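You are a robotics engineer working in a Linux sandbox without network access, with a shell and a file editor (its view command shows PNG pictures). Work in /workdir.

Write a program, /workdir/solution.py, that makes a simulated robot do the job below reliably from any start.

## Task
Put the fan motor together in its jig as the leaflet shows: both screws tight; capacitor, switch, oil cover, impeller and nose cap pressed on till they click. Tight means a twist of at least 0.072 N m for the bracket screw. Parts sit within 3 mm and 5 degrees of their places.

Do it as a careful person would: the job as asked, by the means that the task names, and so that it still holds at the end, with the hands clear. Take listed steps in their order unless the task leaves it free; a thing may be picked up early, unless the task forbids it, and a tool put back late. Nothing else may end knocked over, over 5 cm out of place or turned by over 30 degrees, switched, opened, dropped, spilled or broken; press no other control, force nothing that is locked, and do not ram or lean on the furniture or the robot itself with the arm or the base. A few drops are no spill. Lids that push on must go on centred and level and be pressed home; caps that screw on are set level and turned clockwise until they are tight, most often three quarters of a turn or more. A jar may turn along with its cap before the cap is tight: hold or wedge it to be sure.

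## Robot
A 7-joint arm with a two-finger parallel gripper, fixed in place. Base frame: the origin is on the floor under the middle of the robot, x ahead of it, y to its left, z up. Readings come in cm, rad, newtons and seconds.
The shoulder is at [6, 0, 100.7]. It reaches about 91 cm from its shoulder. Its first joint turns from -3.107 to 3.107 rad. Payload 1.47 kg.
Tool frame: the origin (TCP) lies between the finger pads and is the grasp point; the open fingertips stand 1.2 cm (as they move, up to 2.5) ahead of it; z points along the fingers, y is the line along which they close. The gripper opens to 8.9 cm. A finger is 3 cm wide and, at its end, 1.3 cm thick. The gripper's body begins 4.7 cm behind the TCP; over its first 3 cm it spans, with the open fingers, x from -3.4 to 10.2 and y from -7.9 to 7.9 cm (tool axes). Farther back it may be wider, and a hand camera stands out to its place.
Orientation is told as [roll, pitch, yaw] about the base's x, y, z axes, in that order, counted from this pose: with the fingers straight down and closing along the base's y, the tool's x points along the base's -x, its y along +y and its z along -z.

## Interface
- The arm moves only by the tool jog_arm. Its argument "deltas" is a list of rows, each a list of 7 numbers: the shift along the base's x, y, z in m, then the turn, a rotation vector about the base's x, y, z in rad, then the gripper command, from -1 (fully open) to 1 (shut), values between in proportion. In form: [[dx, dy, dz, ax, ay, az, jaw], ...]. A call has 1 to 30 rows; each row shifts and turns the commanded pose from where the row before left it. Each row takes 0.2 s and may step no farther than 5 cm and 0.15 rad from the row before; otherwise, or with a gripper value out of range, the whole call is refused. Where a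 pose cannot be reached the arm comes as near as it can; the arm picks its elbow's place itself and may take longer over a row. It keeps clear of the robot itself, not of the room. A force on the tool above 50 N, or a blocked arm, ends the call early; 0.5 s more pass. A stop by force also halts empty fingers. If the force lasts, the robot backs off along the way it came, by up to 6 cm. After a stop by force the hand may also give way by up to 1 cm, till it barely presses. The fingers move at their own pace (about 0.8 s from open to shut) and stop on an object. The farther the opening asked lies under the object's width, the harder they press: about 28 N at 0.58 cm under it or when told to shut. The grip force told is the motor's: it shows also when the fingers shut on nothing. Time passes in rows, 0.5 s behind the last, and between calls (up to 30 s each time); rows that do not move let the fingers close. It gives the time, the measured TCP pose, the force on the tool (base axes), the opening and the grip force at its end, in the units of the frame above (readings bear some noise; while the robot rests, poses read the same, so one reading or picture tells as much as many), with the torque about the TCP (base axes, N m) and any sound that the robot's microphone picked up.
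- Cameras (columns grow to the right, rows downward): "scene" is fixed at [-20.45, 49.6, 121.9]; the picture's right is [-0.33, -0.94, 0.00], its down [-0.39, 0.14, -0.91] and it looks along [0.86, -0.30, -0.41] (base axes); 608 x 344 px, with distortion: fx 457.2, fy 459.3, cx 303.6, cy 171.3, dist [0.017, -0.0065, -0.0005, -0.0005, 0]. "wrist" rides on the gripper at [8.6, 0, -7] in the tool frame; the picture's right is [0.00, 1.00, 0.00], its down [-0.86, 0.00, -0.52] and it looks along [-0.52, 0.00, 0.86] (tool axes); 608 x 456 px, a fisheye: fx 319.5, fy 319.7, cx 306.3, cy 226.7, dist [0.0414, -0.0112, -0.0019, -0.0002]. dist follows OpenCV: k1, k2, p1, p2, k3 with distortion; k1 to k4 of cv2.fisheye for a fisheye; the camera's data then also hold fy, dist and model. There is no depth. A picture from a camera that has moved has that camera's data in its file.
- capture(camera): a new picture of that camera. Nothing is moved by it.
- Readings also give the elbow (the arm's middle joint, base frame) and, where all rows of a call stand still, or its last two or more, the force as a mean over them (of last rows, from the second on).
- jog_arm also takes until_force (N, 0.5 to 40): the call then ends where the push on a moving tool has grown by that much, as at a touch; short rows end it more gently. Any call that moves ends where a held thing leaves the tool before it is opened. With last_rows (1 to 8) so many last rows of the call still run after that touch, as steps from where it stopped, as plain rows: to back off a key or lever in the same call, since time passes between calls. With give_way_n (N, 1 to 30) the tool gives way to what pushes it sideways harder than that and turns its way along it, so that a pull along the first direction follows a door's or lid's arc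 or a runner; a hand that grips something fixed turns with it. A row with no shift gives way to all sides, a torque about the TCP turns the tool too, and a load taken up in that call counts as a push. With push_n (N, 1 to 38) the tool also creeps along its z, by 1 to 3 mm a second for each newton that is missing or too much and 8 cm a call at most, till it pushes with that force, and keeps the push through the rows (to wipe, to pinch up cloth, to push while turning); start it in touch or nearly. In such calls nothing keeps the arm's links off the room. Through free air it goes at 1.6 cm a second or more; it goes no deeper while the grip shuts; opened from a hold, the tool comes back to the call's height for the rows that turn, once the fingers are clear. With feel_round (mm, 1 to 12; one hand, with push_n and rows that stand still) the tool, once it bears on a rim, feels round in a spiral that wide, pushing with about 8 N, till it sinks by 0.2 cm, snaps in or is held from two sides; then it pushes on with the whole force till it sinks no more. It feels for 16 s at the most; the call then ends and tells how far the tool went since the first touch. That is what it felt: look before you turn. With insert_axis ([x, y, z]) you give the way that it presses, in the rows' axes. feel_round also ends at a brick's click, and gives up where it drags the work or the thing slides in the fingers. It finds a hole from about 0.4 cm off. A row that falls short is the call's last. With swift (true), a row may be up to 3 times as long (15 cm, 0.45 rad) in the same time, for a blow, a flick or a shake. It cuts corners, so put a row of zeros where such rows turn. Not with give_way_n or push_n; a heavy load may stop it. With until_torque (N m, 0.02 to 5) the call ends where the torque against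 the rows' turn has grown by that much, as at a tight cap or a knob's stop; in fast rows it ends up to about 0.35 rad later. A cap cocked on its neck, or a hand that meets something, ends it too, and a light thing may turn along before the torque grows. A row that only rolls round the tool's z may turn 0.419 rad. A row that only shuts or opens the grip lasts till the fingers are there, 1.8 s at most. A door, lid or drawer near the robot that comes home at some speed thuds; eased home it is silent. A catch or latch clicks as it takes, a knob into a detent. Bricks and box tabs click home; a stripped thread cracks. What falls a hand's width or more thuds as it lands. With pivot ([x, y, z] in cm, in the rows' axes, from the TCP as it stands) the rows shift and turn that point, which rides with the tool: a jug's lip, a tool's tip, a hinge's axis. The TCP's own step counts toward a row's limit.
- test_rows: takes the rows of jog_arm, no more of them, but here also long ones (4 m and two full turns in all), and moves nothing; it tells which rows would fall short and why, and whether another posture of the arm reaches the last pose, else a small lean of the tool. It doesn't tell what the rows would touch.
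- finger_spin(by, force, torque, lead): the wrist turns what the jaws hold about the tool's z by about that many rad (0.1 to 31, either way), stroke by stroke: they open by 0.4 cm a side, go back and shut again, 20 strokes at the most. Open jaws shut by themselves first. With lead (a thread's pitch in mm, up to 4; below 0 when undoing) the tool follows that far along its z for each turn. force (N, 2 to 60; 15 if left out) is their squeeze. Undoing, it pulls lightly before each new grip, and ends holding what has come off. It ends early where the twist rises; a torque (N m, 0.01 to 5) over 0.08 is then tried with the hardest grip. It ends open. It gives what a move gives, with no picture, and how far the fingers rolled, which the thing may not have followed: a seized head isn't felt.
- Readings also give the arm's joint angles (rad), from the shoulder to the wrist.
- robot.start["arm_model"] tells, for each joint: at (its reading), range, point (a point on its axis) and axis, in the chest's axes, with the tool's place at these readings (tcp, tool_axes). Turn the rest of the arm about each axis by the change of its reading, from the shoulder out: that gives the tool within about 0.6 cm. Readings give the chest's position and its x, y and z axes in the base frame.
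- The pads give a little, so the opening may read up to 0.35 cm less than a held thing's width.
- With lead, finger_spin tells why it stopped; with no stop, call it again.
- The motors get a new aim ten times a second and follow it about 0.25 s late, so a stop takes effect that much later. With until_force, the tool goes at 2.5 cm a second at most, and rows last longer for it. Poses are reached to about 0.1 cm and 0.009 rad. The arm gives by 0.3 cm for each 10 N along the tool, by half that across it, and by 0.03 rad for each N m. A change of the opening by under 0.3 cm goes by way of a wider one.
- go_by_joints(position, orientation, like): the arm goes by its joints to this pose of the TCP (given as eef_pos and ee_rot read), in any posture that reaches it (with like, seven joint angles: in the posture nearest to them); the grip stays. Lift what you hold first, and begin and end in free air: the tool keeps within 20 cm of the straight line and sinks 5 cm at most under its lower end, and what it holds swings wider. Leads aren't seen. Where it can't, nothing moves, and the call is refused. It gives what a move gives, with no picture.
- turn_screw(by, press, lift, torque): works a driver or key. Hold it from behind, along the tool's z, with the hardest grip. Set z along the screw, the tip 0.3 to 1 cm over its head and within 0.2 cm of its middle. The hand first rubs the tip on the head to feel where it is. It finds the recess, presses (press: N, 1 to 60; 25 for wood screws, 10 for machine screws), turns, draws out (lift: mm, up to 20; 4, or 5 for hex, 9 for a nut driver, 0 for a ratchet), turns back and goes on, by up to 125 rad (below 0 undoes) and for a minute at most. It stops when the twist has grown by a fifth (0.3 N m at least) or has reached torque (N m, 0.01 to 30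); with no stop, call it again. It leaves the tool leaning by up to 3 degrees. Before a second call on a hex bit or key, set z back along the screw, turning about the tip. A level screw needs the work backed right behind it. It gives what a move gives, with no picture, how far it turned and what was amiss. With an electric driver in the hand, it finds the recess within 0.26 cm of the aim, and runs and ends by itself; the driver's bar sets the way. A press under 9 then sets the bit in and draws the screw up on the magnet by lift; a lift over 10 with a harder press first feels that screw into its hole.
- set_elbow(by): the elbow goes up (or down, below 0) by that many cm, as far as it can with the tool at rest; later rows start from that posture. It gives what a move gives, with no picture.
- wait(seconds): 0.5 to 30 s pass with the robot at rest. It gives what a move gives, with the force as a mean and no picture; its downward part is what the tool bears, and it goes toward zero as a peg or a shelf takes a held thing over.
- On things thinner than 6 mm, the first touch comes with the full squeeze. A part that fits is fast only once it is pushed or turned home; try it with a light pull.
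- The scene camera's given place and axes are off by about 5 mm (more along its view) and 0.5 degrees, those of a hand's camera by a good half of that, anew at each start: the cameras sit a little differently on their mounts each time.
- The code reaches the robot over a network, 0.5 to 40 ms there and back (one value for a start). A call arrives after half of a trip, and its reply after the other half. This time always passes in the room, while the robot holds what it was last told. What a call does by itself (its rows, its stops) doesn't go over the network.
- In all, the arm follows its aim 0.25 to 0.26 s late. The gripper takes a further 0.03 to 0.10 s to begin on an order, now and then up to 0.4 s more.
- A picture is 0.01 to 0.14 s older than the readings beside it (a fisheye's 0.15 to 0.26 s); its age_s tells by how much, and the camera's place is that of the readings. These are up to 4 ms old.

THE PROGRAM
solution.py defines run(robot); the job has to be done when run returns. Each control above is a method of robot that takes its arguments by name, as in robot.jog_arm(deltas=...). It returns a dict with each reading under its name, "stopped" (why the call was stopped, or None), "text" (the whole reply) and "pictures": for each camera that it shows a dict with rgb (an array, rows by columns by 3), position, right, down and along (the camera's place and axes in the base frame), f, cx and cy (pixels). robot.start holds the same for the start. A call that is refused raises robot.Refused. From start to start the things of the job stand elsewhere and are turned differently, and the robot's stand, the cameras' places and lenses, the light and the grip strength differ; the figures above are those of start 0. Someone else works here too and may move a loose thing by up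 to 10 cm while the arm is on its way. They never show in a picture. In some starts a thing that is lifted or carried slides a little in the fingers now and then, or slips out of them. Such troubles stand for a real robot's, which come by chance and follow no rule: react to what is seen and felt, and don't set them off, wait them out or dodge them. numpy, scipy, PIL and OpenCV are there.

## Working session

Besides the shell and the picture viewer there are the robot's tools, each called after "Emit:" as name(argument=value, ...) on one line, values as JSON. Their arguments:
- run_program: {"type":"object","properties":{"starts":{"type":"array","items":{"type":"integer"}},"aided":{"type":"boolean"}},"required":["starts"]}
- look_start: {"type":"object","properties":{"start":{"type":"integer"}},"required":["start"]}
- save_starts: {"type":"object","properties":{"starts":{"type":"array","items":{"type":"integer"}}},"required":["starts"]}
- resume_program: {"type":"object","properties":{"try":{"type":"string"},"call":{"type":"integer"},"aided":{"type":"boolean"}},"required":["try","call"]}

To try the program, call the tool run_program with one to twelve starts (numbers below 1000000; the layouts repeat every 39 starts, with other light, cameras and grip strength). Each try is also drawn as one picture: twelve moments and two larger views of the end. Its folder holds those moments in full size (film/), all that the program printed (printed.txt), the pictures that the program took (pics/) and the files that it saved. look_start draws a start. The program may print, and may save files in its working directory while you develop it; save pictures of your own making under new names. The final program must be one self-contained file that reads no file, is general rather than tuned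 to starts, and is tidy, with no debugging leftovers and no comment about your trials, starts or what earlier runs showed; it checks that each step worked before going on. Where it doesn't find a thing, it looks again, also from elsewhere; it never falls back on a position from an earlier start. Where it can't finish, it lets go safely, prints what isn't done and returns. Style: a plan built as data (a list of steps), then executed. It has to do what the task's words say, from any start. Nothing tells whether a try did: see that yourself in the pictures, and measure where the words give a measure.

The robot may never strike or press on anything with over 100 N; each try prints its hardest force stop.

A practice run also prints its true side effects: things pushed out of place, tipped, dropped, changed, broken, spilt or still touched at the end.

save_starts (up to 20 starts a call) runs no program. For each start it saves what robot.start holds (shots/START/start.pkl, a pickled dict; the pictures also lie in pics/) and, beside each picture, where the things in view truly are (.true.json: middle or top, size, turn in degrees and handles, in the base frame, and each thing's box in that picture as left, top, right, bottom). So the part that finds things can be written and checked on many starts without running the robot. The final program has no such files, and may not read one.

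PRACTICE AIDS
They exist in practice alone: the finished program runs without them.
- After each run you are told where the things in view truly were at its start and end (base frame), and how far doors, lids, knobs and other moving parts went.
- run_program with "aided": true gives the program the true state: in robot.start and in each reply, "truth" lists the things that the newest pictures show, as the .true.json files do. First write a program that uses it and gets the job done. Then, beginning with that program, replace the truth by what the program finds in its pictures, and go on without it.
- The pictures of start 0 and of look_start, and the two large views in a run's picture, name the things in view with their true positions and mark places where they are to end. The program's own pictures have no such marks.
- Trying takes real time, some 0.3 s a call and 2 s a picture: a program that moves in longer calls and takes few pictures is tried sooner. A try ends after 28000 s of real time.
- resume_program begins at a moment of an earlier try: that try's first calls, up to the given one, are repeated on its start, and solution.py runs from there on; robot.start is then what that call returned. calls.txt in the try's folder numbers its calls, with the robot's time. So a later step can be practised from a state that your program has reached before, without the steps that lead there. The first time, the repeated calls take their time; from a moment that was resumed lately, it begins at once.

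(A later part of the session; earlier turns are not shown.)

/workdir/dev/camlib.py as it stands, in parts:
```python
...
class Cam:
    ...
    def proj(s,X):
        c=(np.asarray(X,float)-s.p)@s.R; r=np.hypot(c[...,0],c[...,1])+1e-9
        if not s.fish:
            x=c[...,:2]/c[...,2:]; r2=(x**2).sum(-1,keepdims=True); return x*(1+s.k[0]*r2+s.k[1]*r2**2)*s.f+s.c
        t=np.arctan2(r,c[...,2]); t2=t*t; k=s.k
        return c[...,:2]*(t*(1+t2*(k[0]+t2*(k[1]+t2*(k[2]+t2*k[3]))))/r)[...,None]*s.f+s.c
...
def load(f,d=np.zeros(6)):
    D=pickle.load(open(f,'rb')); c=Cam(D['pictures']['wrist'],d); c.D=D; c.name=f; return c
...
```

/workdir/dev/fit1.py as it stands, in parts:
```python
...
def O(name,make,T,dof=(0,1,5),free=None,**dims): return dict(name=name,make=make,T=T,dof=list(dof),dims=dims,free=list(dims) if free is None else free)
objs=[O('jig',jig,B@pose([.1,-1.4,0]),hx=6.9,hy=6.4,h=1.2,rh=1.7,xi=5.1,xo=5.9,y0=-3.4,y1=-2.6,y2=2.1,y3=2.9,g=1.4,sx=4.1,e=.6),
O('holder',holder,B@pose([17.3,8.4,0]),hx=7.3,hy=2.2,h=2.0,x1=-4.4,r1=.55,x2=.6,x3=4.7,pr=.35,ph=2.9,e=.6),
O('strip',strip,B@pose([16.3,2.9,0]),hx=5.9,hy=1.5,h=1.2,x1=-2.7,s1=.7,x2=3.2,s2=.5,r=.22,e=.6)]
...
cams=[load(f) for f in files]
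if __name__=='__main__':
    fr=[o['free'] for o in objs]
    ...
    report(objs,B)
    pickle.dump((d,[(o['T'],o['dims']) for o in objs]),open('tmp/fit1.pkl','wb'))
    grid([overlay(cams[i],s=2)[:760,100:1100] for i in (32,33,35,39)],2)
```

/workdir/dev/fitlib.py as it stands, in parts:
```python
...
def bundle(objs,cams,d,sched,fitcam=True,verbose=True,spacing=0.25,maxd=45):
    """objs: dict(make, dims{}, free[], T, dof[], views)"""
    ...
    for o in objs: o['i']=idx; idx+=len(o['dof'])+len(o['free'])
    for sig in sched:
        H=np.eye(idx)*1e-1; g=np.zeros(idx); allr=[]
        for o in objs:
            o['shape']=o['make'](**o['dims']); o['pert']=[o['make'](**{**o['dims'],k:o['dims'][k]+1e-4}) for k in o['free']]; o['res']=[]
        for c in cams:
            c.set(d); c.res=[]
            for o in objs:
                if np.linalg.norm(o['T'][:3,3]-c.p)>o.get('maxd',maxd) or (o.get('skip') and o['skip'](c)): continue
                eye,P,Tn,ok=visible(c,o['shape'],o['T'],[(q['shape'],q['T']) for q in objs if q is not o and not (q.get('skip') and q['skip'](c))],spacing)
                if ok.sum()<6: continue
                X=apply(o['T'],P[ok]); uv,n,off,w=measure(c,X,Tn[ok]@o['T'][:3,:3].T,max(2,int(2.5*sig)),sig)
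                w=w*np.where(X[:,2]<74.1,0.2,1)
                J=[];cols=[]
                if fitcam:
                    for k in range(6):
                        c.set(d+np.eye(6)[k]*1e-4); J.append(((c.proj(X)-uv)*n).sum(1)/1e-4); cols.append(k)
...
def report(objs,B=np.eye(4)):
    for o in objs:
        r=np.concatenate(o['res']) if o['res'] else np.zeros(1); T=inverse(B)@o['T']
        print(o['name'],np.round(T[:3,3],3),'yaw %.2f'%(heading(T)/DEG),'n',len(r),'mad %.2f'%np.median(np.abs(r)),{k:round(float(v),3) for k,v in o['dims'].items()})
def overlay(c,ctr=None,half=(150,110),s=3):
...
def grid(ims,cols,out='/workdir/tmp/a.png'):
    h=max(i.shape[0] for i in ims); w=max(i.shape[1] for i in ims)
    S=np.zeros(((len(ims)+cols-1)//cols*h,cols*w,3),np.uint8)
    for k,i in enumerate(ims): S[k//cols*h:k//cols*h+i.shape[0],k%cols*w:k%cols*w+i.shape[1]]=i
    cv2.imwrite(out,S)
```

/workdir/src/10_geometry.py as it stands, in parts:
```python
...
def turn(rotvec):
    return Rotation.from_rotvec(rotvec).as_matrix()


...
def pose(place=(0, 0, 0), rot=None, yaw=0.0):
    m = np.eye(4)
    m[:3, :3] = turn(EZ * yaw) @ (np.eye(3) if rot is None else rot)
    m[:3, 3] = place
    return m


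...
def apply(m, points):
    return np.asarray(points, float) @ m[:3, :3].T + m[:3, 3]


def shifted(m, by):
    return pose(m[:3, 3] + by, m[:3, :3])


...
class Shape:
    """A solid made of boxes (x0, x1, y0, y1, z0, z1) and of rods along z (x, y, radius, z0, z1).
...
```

View /workdir/tmp/a.png

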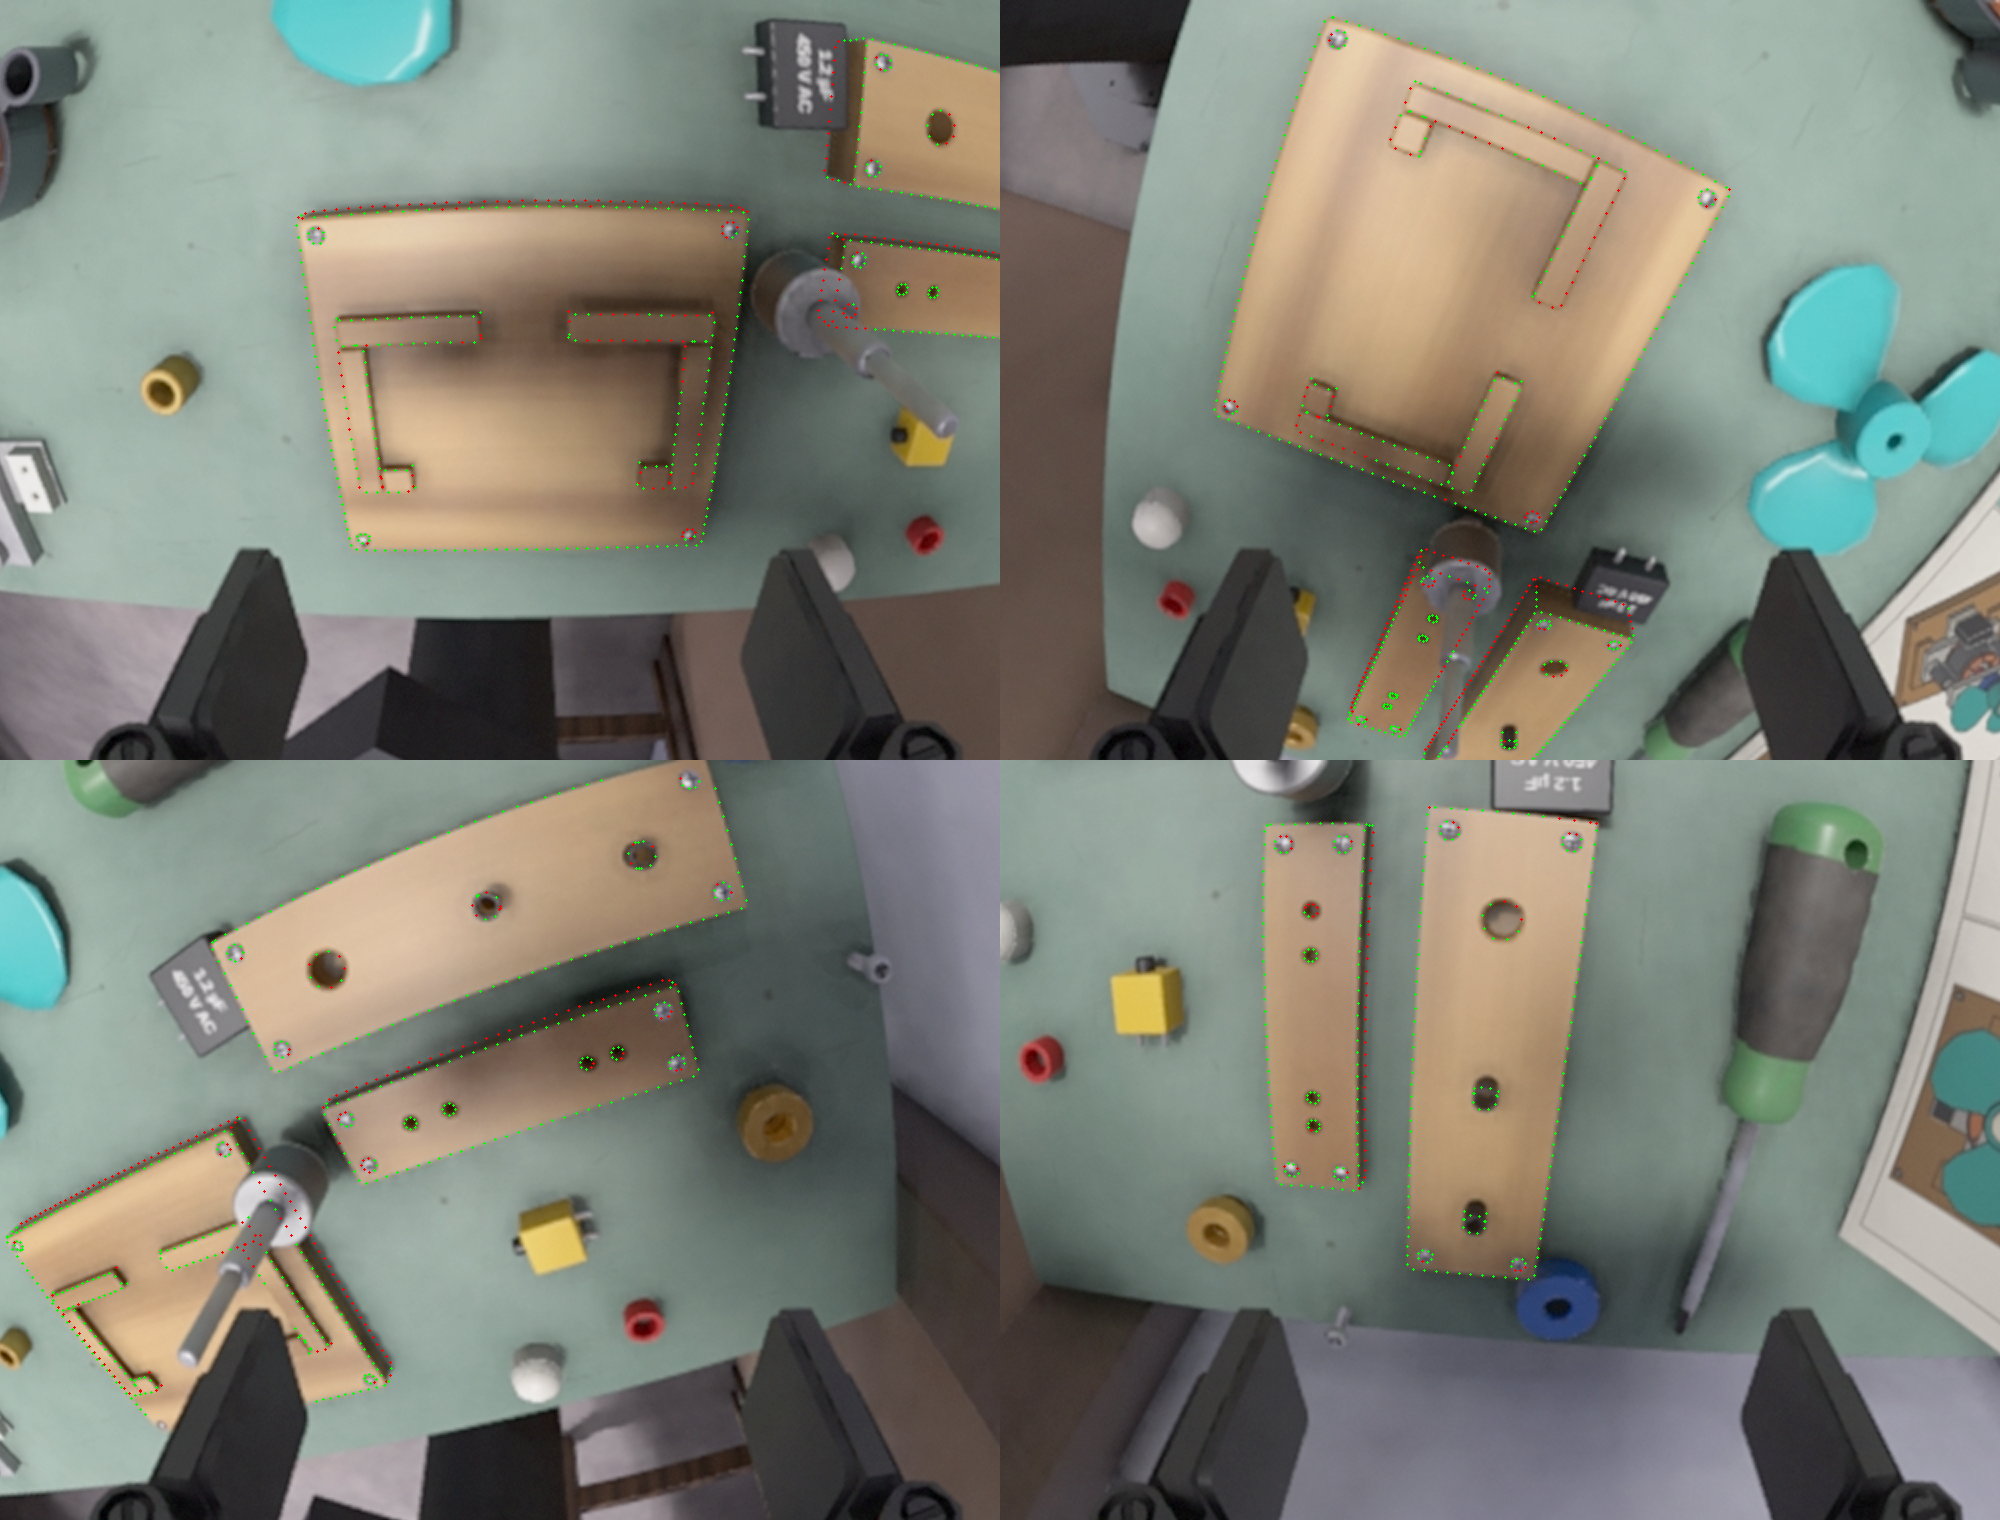

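```bash
cd /workdir; cat > dev/fit2.py <<'E'
exec(open('/workdir/dev/fit1.py').read().split("if __name__")[0])
d,st=pickle.load(open('tmp/fit1.pkl','rb'))
for o,(T,dm) in zip(objs,st): o['T']=T;o['dims']=dm;o['free']=[];o['dof']=[]; o['maxd']=22
def foot(hx,hy,h,px,ra,rb,ca,cb,ch,ph,br,hr,wt,wy,th,ww,wy0,wy1,wh,yt,yy,yw,yy0,yy1,yh,wp,yp,pr):
    return Shape([(-hx,hx,-hy,hy,0,h),(-wt,wt,wy,-hy,0,th),(-ww,ww,wy0,wy1,th,wh),(-yt,yt,hy,yy,0,th),(-yw,yw,yy0,yy1,th,yh)],
      [(px,0,ra,ch,ph),(-px,0,rb,ch,ph),(px,0,ca,h,ch),(-px,0,cb,h,ch)],
      [(0,0,br,.3,h),(px,0,hr,4,ph),(-px,0,hr,4,ph)]+[(s*wp,(wy0+wy1)/2,pr,.6,wh) for s in(1,-1)]+[(s*yp,(yy0+yy1)/2,pr,.6,yh) for s in(1,-1)])
def tube(r,ri,h): return Shape([],[(0,0,r,0,h)],[(0,0,ri,0,h)])
def flanged(r,r0,ri,h0,h): return Shape([],[(0,0,r,h0,h),(0,0,r0,0,h0)],[(0,0,ri,0,h)])
def stator(r,ri,z0,z1,ex,ea,eb,ia,ib,e0,e1,cr,h):
    return Shape([],[(0,0,r,z0,z1),(ex,0,ea,e0,e1),(-ex,0,eb,e0,e1)],[(0,0,ri,z0,z1),(ex,0,ia,e0,e1),(-ex,0,ib,e0,e1)])
def rotor(r0,z0,r,z1,r1,z2,r2,h): return Shape([],[(0,0,r0,0,z0),(0,0,r,z0,z1),(0,0,r1,z1,z2),(0,0,r2,z2,h)])
def top(hx,hy,z0,h,br,px,ra,rb): return Shape([(-hx,hx,-hy,hy,z0,h)],[],[(0,0,br,z0,h),(px,0,ra,z0,h),(-px,0,rb,z0,h)])
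def plug(hx,hy,z0,z1,ps,pr,kr=0,h=0): return Shape([(-hx,hx,-hy,hy,z0,z1)],[(ps,0,pr,0,z0),(-ps,0,pr,0,z0)]+([(0,0,kr,z1,h)] if kr else []))
def screw(r0,z0,r,h): return Shape([],[(0,0,r0,0,z0),(0,0,r,z0,h)])
def nose(r,z0,bz,br): return Shape([],[(0,0,r,0,z0)],balls=[(bz,br)])
def P(x,y,yaw): return pose([x,y,74],yaw=yaw*DEG)
def lying(c,yaw,s=1): 
    T=pose(c,turn(EX*s*np.pi/2),yaw*DEG); return shifted(T,-T[:3,2]*1.6)
new=[O('foot',foot,P(17.2,47.7,44),hx=5,hy=2.2,h=1.2,px=3.9,ra=.55,rb=.55,ca=.8,cb=.8,ch=1.7,ph=5.6,br=.95,hr=.25,wt=1.6,wy=-5.6,th=.5,ww=1.5,wy0=-5.3,wy1=-3.7,wh=1.3,yt=1.15,yy=5.4,yw=1.1,yy0=3.6,yy1=5.2,yh=1.3,wp=.7,yp=.5,pr=.2),
O('plain',tube,P(29.6,41,0),(0,1),r=.9,ri=.55,h=1.6),
O('stator',stator,P(32.5,52.1,-18),r=2.8,ri=1.55,z0=.5,z1=3.1,ex=3.9,ea=1,eb=1,ia=.7,ib=.7,e0=.5,e1=3.1,cr=2.2,h=3.6),
O('rotor',rotor,P(47.1,28,0),(0,1),r0=.45,z0=1.6,r=1.35,z1=4,r1=.5,z2=7.3,r2=.32,h=10.6),
O('spacer',tube,P(46.1,13.2,0),(0,1),r=.8,ri=.55,h=1.0),
O('top',top,P(38.8,58.9,121),hx=5,hy=1.5,z0=.5,h=1.3,br=.9,px=3.9,ra=.35,rb=.35),
O('flanged',flanged,P(55.9,13.9,0),(0,1),r=1.25,r0=.85,ri=.55,h0=.8,h=1.7),
O('cap',plug,lying([51.7,33,74.7],50+180),hx=1.7,hy=.7,z0=.7,z1=3.2,ps=.7,pr=.1),
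O('switch',plug,lying([48.4,18.5,74.75],45+180,-1),hx=1.,hy=.75,z0=.7,z1=2.7,ps=.5,pr=.1,kr=.3,h=3.2),
O('screw',screw,P(45.1,51.7,0),(0,1),r0=.22,z0=1.6,r=.45,h=2.0),
O('oil',tube,P(66.8,21.5,0),(0,1),r=1.6,ri=.55,h=1.2),
O('hub',tube,P(48.7,44,0),(0,1),r=1.5,ri=.35,h=2.2),
O('nose',nose,P(41.8,15.9,0),(0,1),r=1.1,z0=1.0,bz=1.0,br=1.1)]
for o in new:
    o['maxd']=24
    if o['name']=='cap':
        o['T']=lying([51.7,33,74.7],50)
    if o['name']=='switch':
        o['T']=lying([48.4,18.5,74.75],45,-1)
objs+=new
def show(names,n=3,s=3,half=(100,80),out='tmp/a.png'):
    ims=[]
    for o in objs:
        if o['name'] not in names: continue
        ctr=apply(o['T'],[0,0,1.5 if o['name']!='rotor' else 5])
        cs=sorted(cams,key=lambda c: np.linalg.norm(c.p-ctr)*(1+(np.linalg.norm(c.proj(ctr)-c.c)/200)**2))
        ims+=[overlay(c,ctr,half,s) for c in cs[:n]]
    grid(ims,n,out)
if __name__=='__main__':
    fr=[o['free'] for o in objs]
    for o in objs: o['free']=[]
    d=bundle(objs,cams,d,[3,3,2],spacing=.2,fitcam=False)
    for o,f in zip(objs,fr): o['free']=f
    d=bundle(objs,cams,d,[3,3,2,2,2,1.5,1,1,1],spacing=.2,fitcam=False)
    report(objs[3:])
    pickle.dump((d,[(o['T'],o['dims']) for o in objs]),open('tmp/fit2.pkl','wb'))
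    show(['foot','stator','top'],half=(105,105)); show(['rotor','cap','switch','flanged','nose','screw'],n=4,s=4,half=(58,40),out='tmp/b.png')
E
time python3 dev/fit2.py
```

```text
Traceback (most recent call last):
  File "/workdir/dev/fit2.py", line 51, in <module>
    d=bundle(objs,cams,d,[3,3,2],spacing=.2,fitcam=False)
  File "<string>", line 69, in bundle
ValueError: matmul: Input operand 1 has a mismatch in its core dimension 0, with gufunc signature (n?,k),(k,m?)->(n?,m?) (size 230 is different from 0)

real	0m2.248s
user	0m1.881s
sys	0m0.539s
```

View /workdir/tmp/a.png

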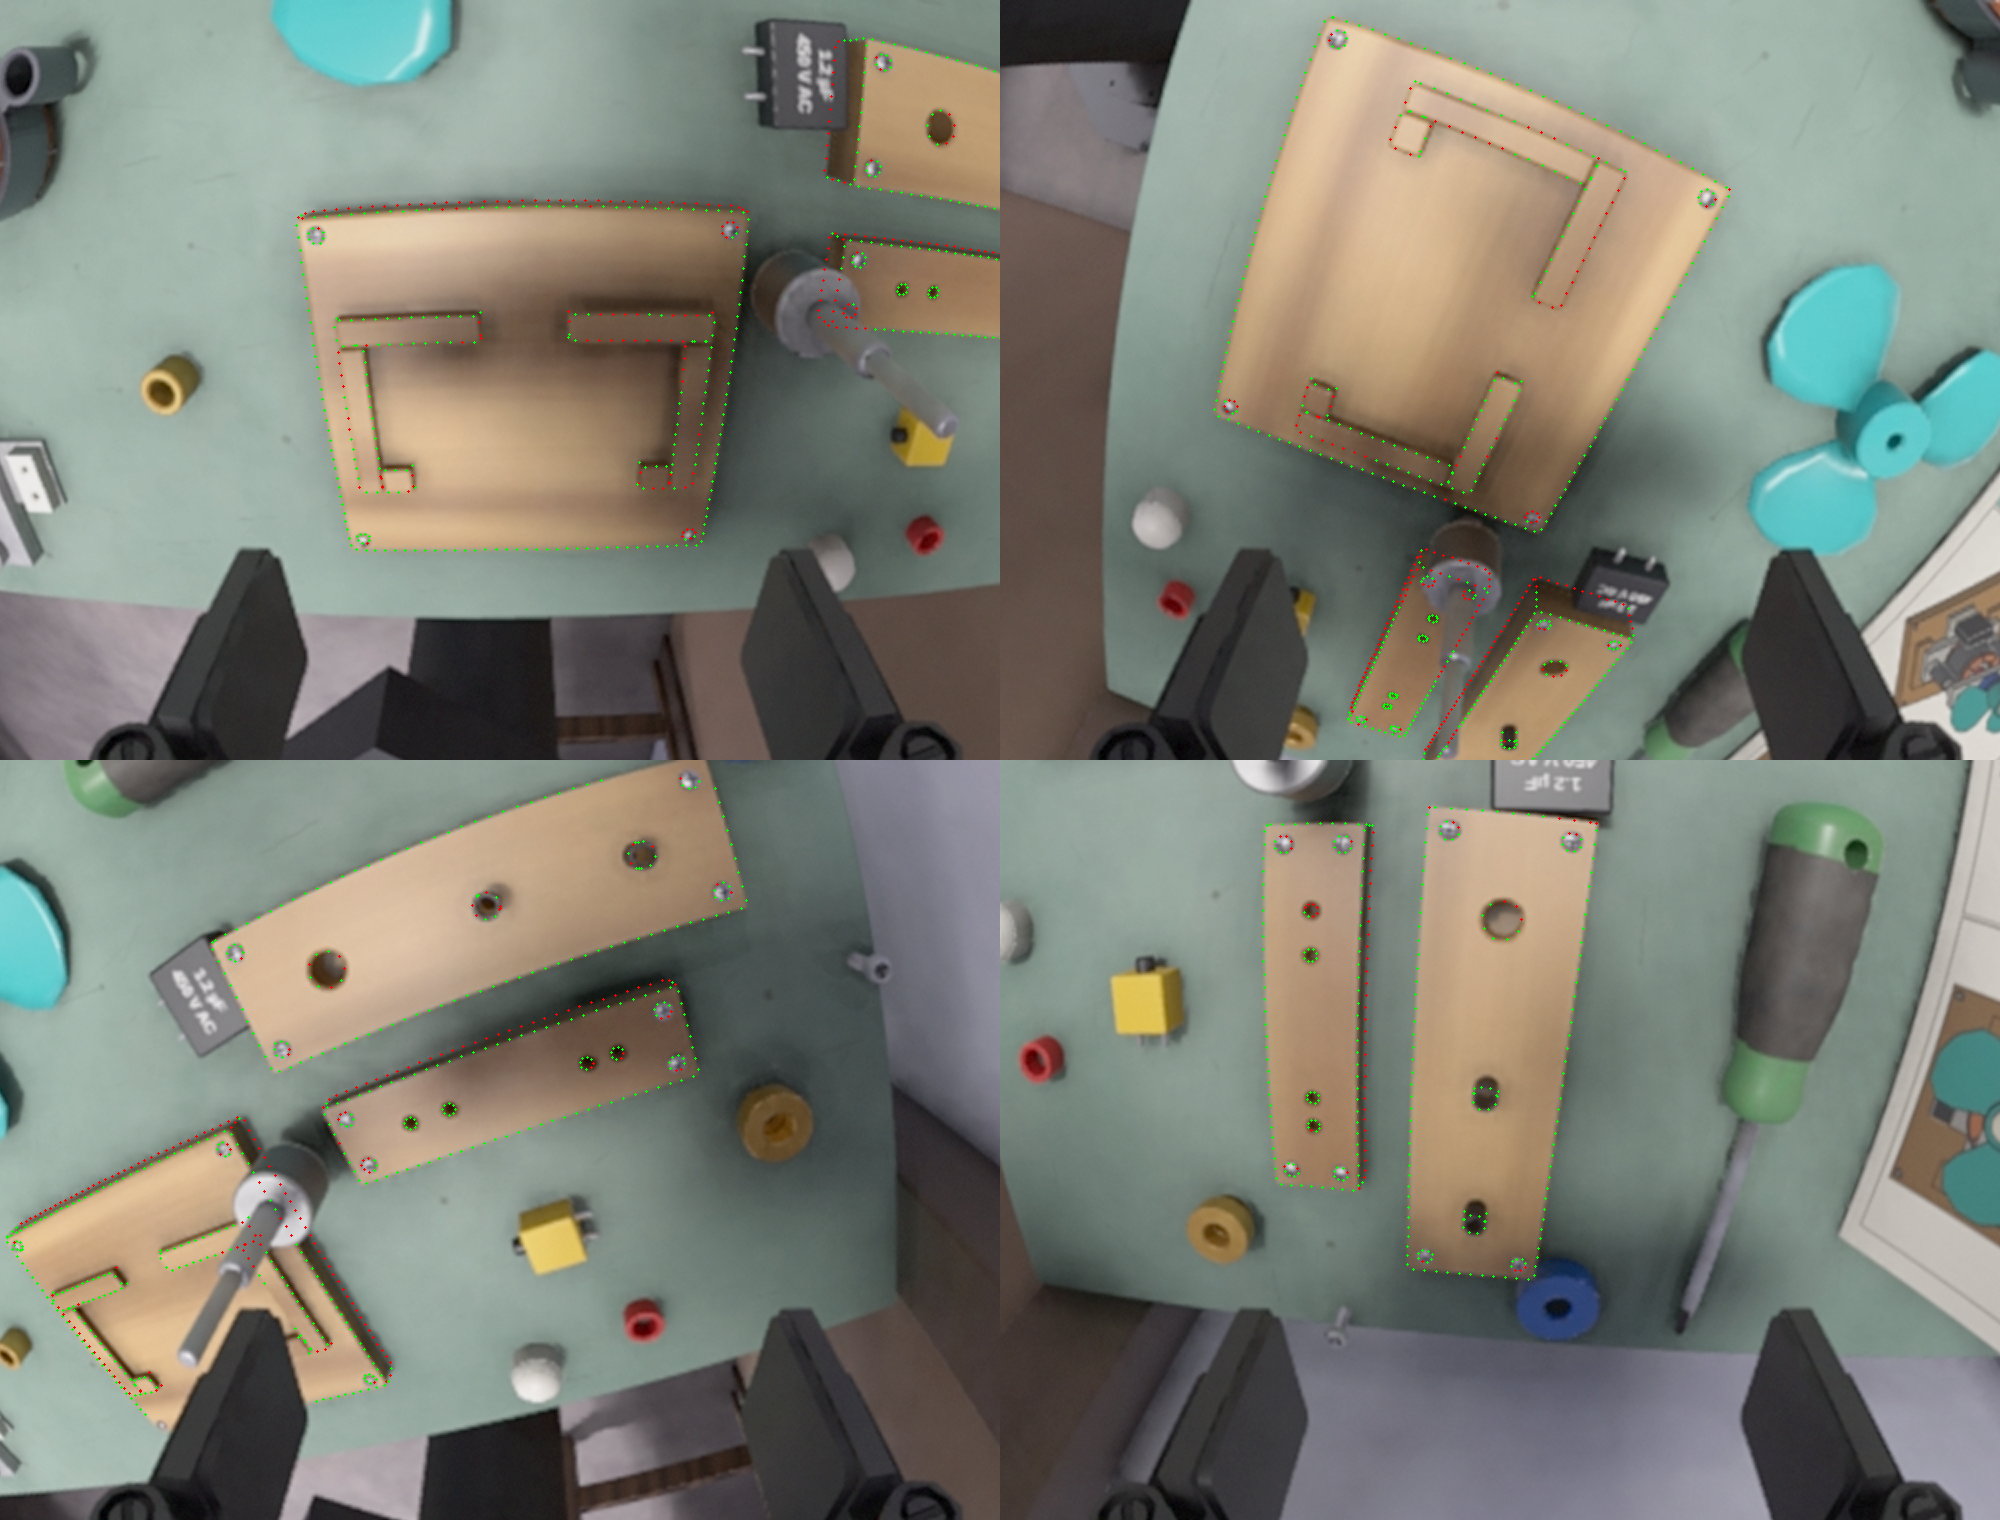

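View /workdir/tmp/b.png

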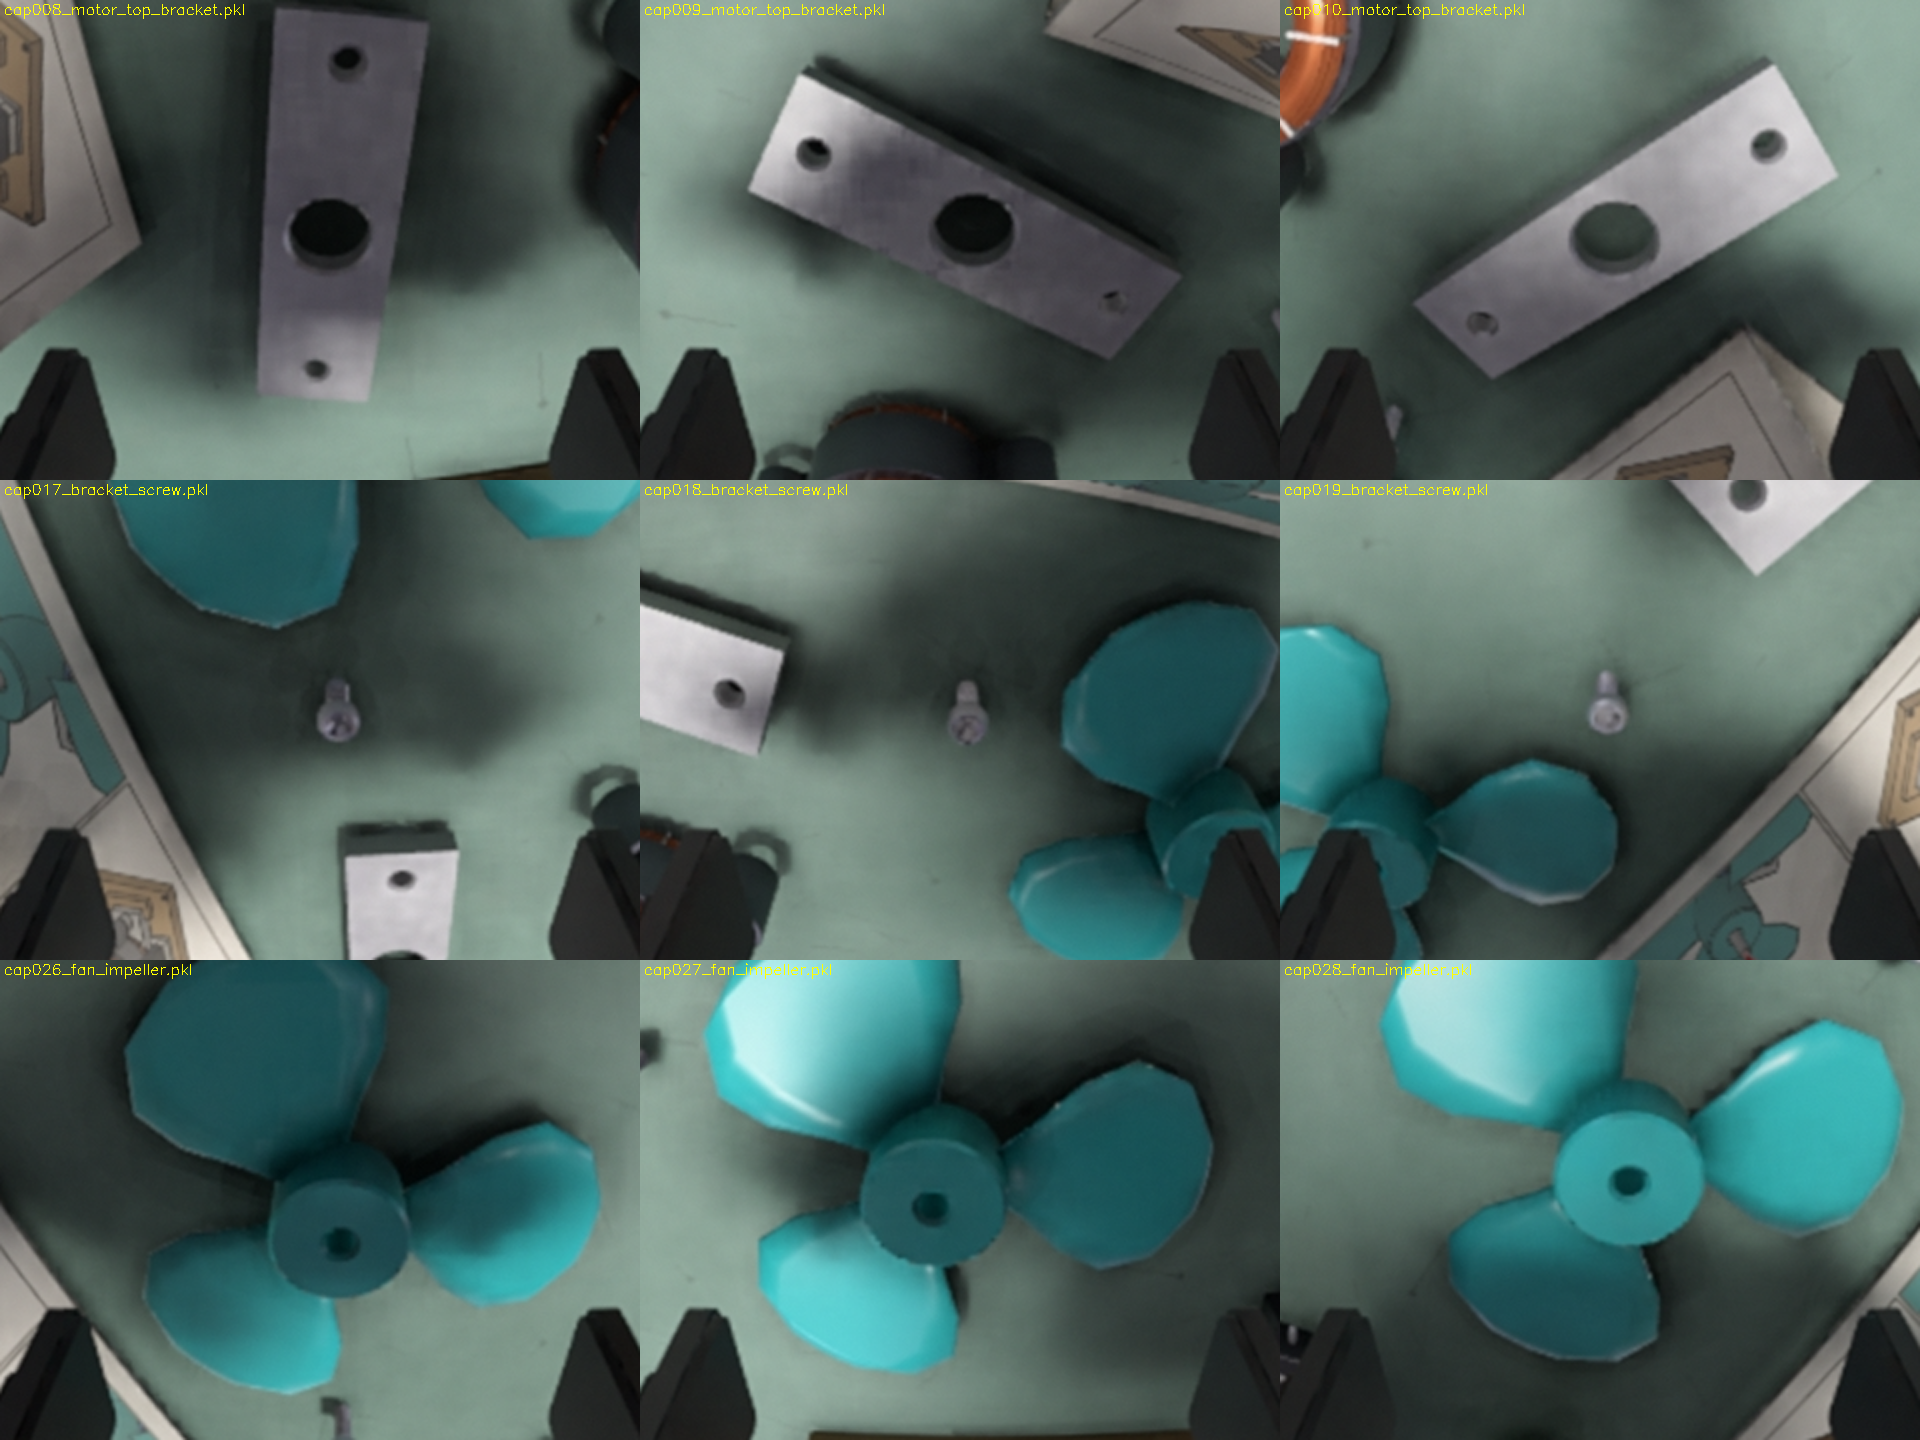

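```bash
cd /workdir; sed -i "s/if np.linalg.norm(o\['T'\]\[:3,3\]-c.p)>o.get('maxd',maxd) or/if not (fitcam or o['dof'] or o['free']) or np.linalg.norm(o['T'][:3,3]-c.p)>o.get('maxd',maxd) or/" dev/fitlib.py; time python3 dev/fit2.py | tail -14
```

```text
sig 1 n 15522 mad 0.388 [-0.195  0.191 -0.286] [-0.111 -0.153 -0.059]
foot [17.22  47.611 74.   ] yaw 43.47 n 2480 mad 0.33 {'hx': 4.97, 'hy': 2.183, 'h': 1.221, 'px': 4.004, 'ra': 0.592, 'rb': 0.591, 'ca': 0.836, 'cb': 0.88, 'ch': 1.967, 'ph': 5.583, 'br': 0.943, 'hr': 0.233, 'wt': 1.674, 'wy': -5.369, 'th': 0.422, 'ww': 1.517, 'wy0': -5.311, 'wy1': -3.68, 'wh': 1.271, 'yt': 1.176, 'yy': 5.377, 'yw': 1.12, 'yy0': 3.806, 'yy1': 5.385, 'yh': 1.291, 'wp': 0.724, 'yp': 0.504, 'pr': 0.22}
plain [29.574 40.973 74.   ] yaw 0.00 n 610 mad 0.24 {'r': 0.867, 'ri': 0.547, 'h': 1.586}
stator [32.452 52.143 74.   ] yaw -17.68 n 2944 mad 0.57 {'r': 2.783, 'ri': 1.51, 'z0': 0.474, 'z1': 3.055, 'ex': 3.996, 'ea': 0.938, 'eb': 0.932, 'ia': 0.715, 'ib': 0.724, 'e0': 0.31, 'e1': 2.964, 'cr': 2.2, 'h': 3.6}
rotor [47.062 28.019 74.   ] yaw 0.00 n 1834 mad 0.43 {'r0': 0.51, 'z0': 1.632, 'r': 1.345, 'z1': 3.839, 'r1': 0.489, 'z2': 7.321, 'r2': 0.29, 'h': 10.615}
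spacer [46.058 13.193 74.   ] yaw 0.00 n 618 mad 0.33 {'r': 0.797, 'ri': 0.525, 'h': 1.078}
top [38.792 58.912 74.   ] yaw 121.44 n 2062 mad 0.30 {'hx': 5.011, 'hy': 1.514, 'z0': 0.572, 'h': 1.356, 'br': 0.914, 'px': 3.973, 'ra': 0.289, 'rb': 0.372}
flanged [55.831 13.91  74.   ] yaw 0.00 n 590 mad 0.32 {'r': 1.253, 'r0': 0.795, 'ri': 0.538, 'h0': 0.9, 'h': 1.719}
cap [50.444 34.054 74.7  ] yaw 50.01 n 1168 mad 0.40 {'hx': 1.661, 'hy': 0.716, 'z0': 0.639, 'z1': 3.116, 'ps': 0.706, 'pr': 0.082}
switch [49.414 17.44  74.75 ] yaw 45.04 n 1622 mad 0.42 {'hx': 0.992, 'hy': 0.763, 'z0': 0.616, 'z1': 2.591, 'ps': 0.499, 'pr': 0.075, 'kr': 0.312, 'h': 3.072}
screw [45.024 51.709 74.   ] yaw 0.00 n 303 mad 0.48 {'r0': 0.241, 'z0': 1.633, 'r': 0.435, 'h': 1.969}
oil [66.747 21.584 74.   ] yaw 0.00 n 391 mad 0.27 {'r': 1.605, 'ri': 0.528, 'h': 1.246}
hub [48.8   44.065 74.   ] yaw 0.00 n 183 mad 1.00 {'r': 1.48, 'ri': 0.659, 'h': 2.04}
nose [41.767 15.958 74.   ] yaw 0.00 n 717 mad 0.32 {'r': 1.117, 'z0': 1.17, 'bz': 1.125, 'br': 1.093}
real	0m28.174s
user	0m26.029s
sys	0m2.539s
```

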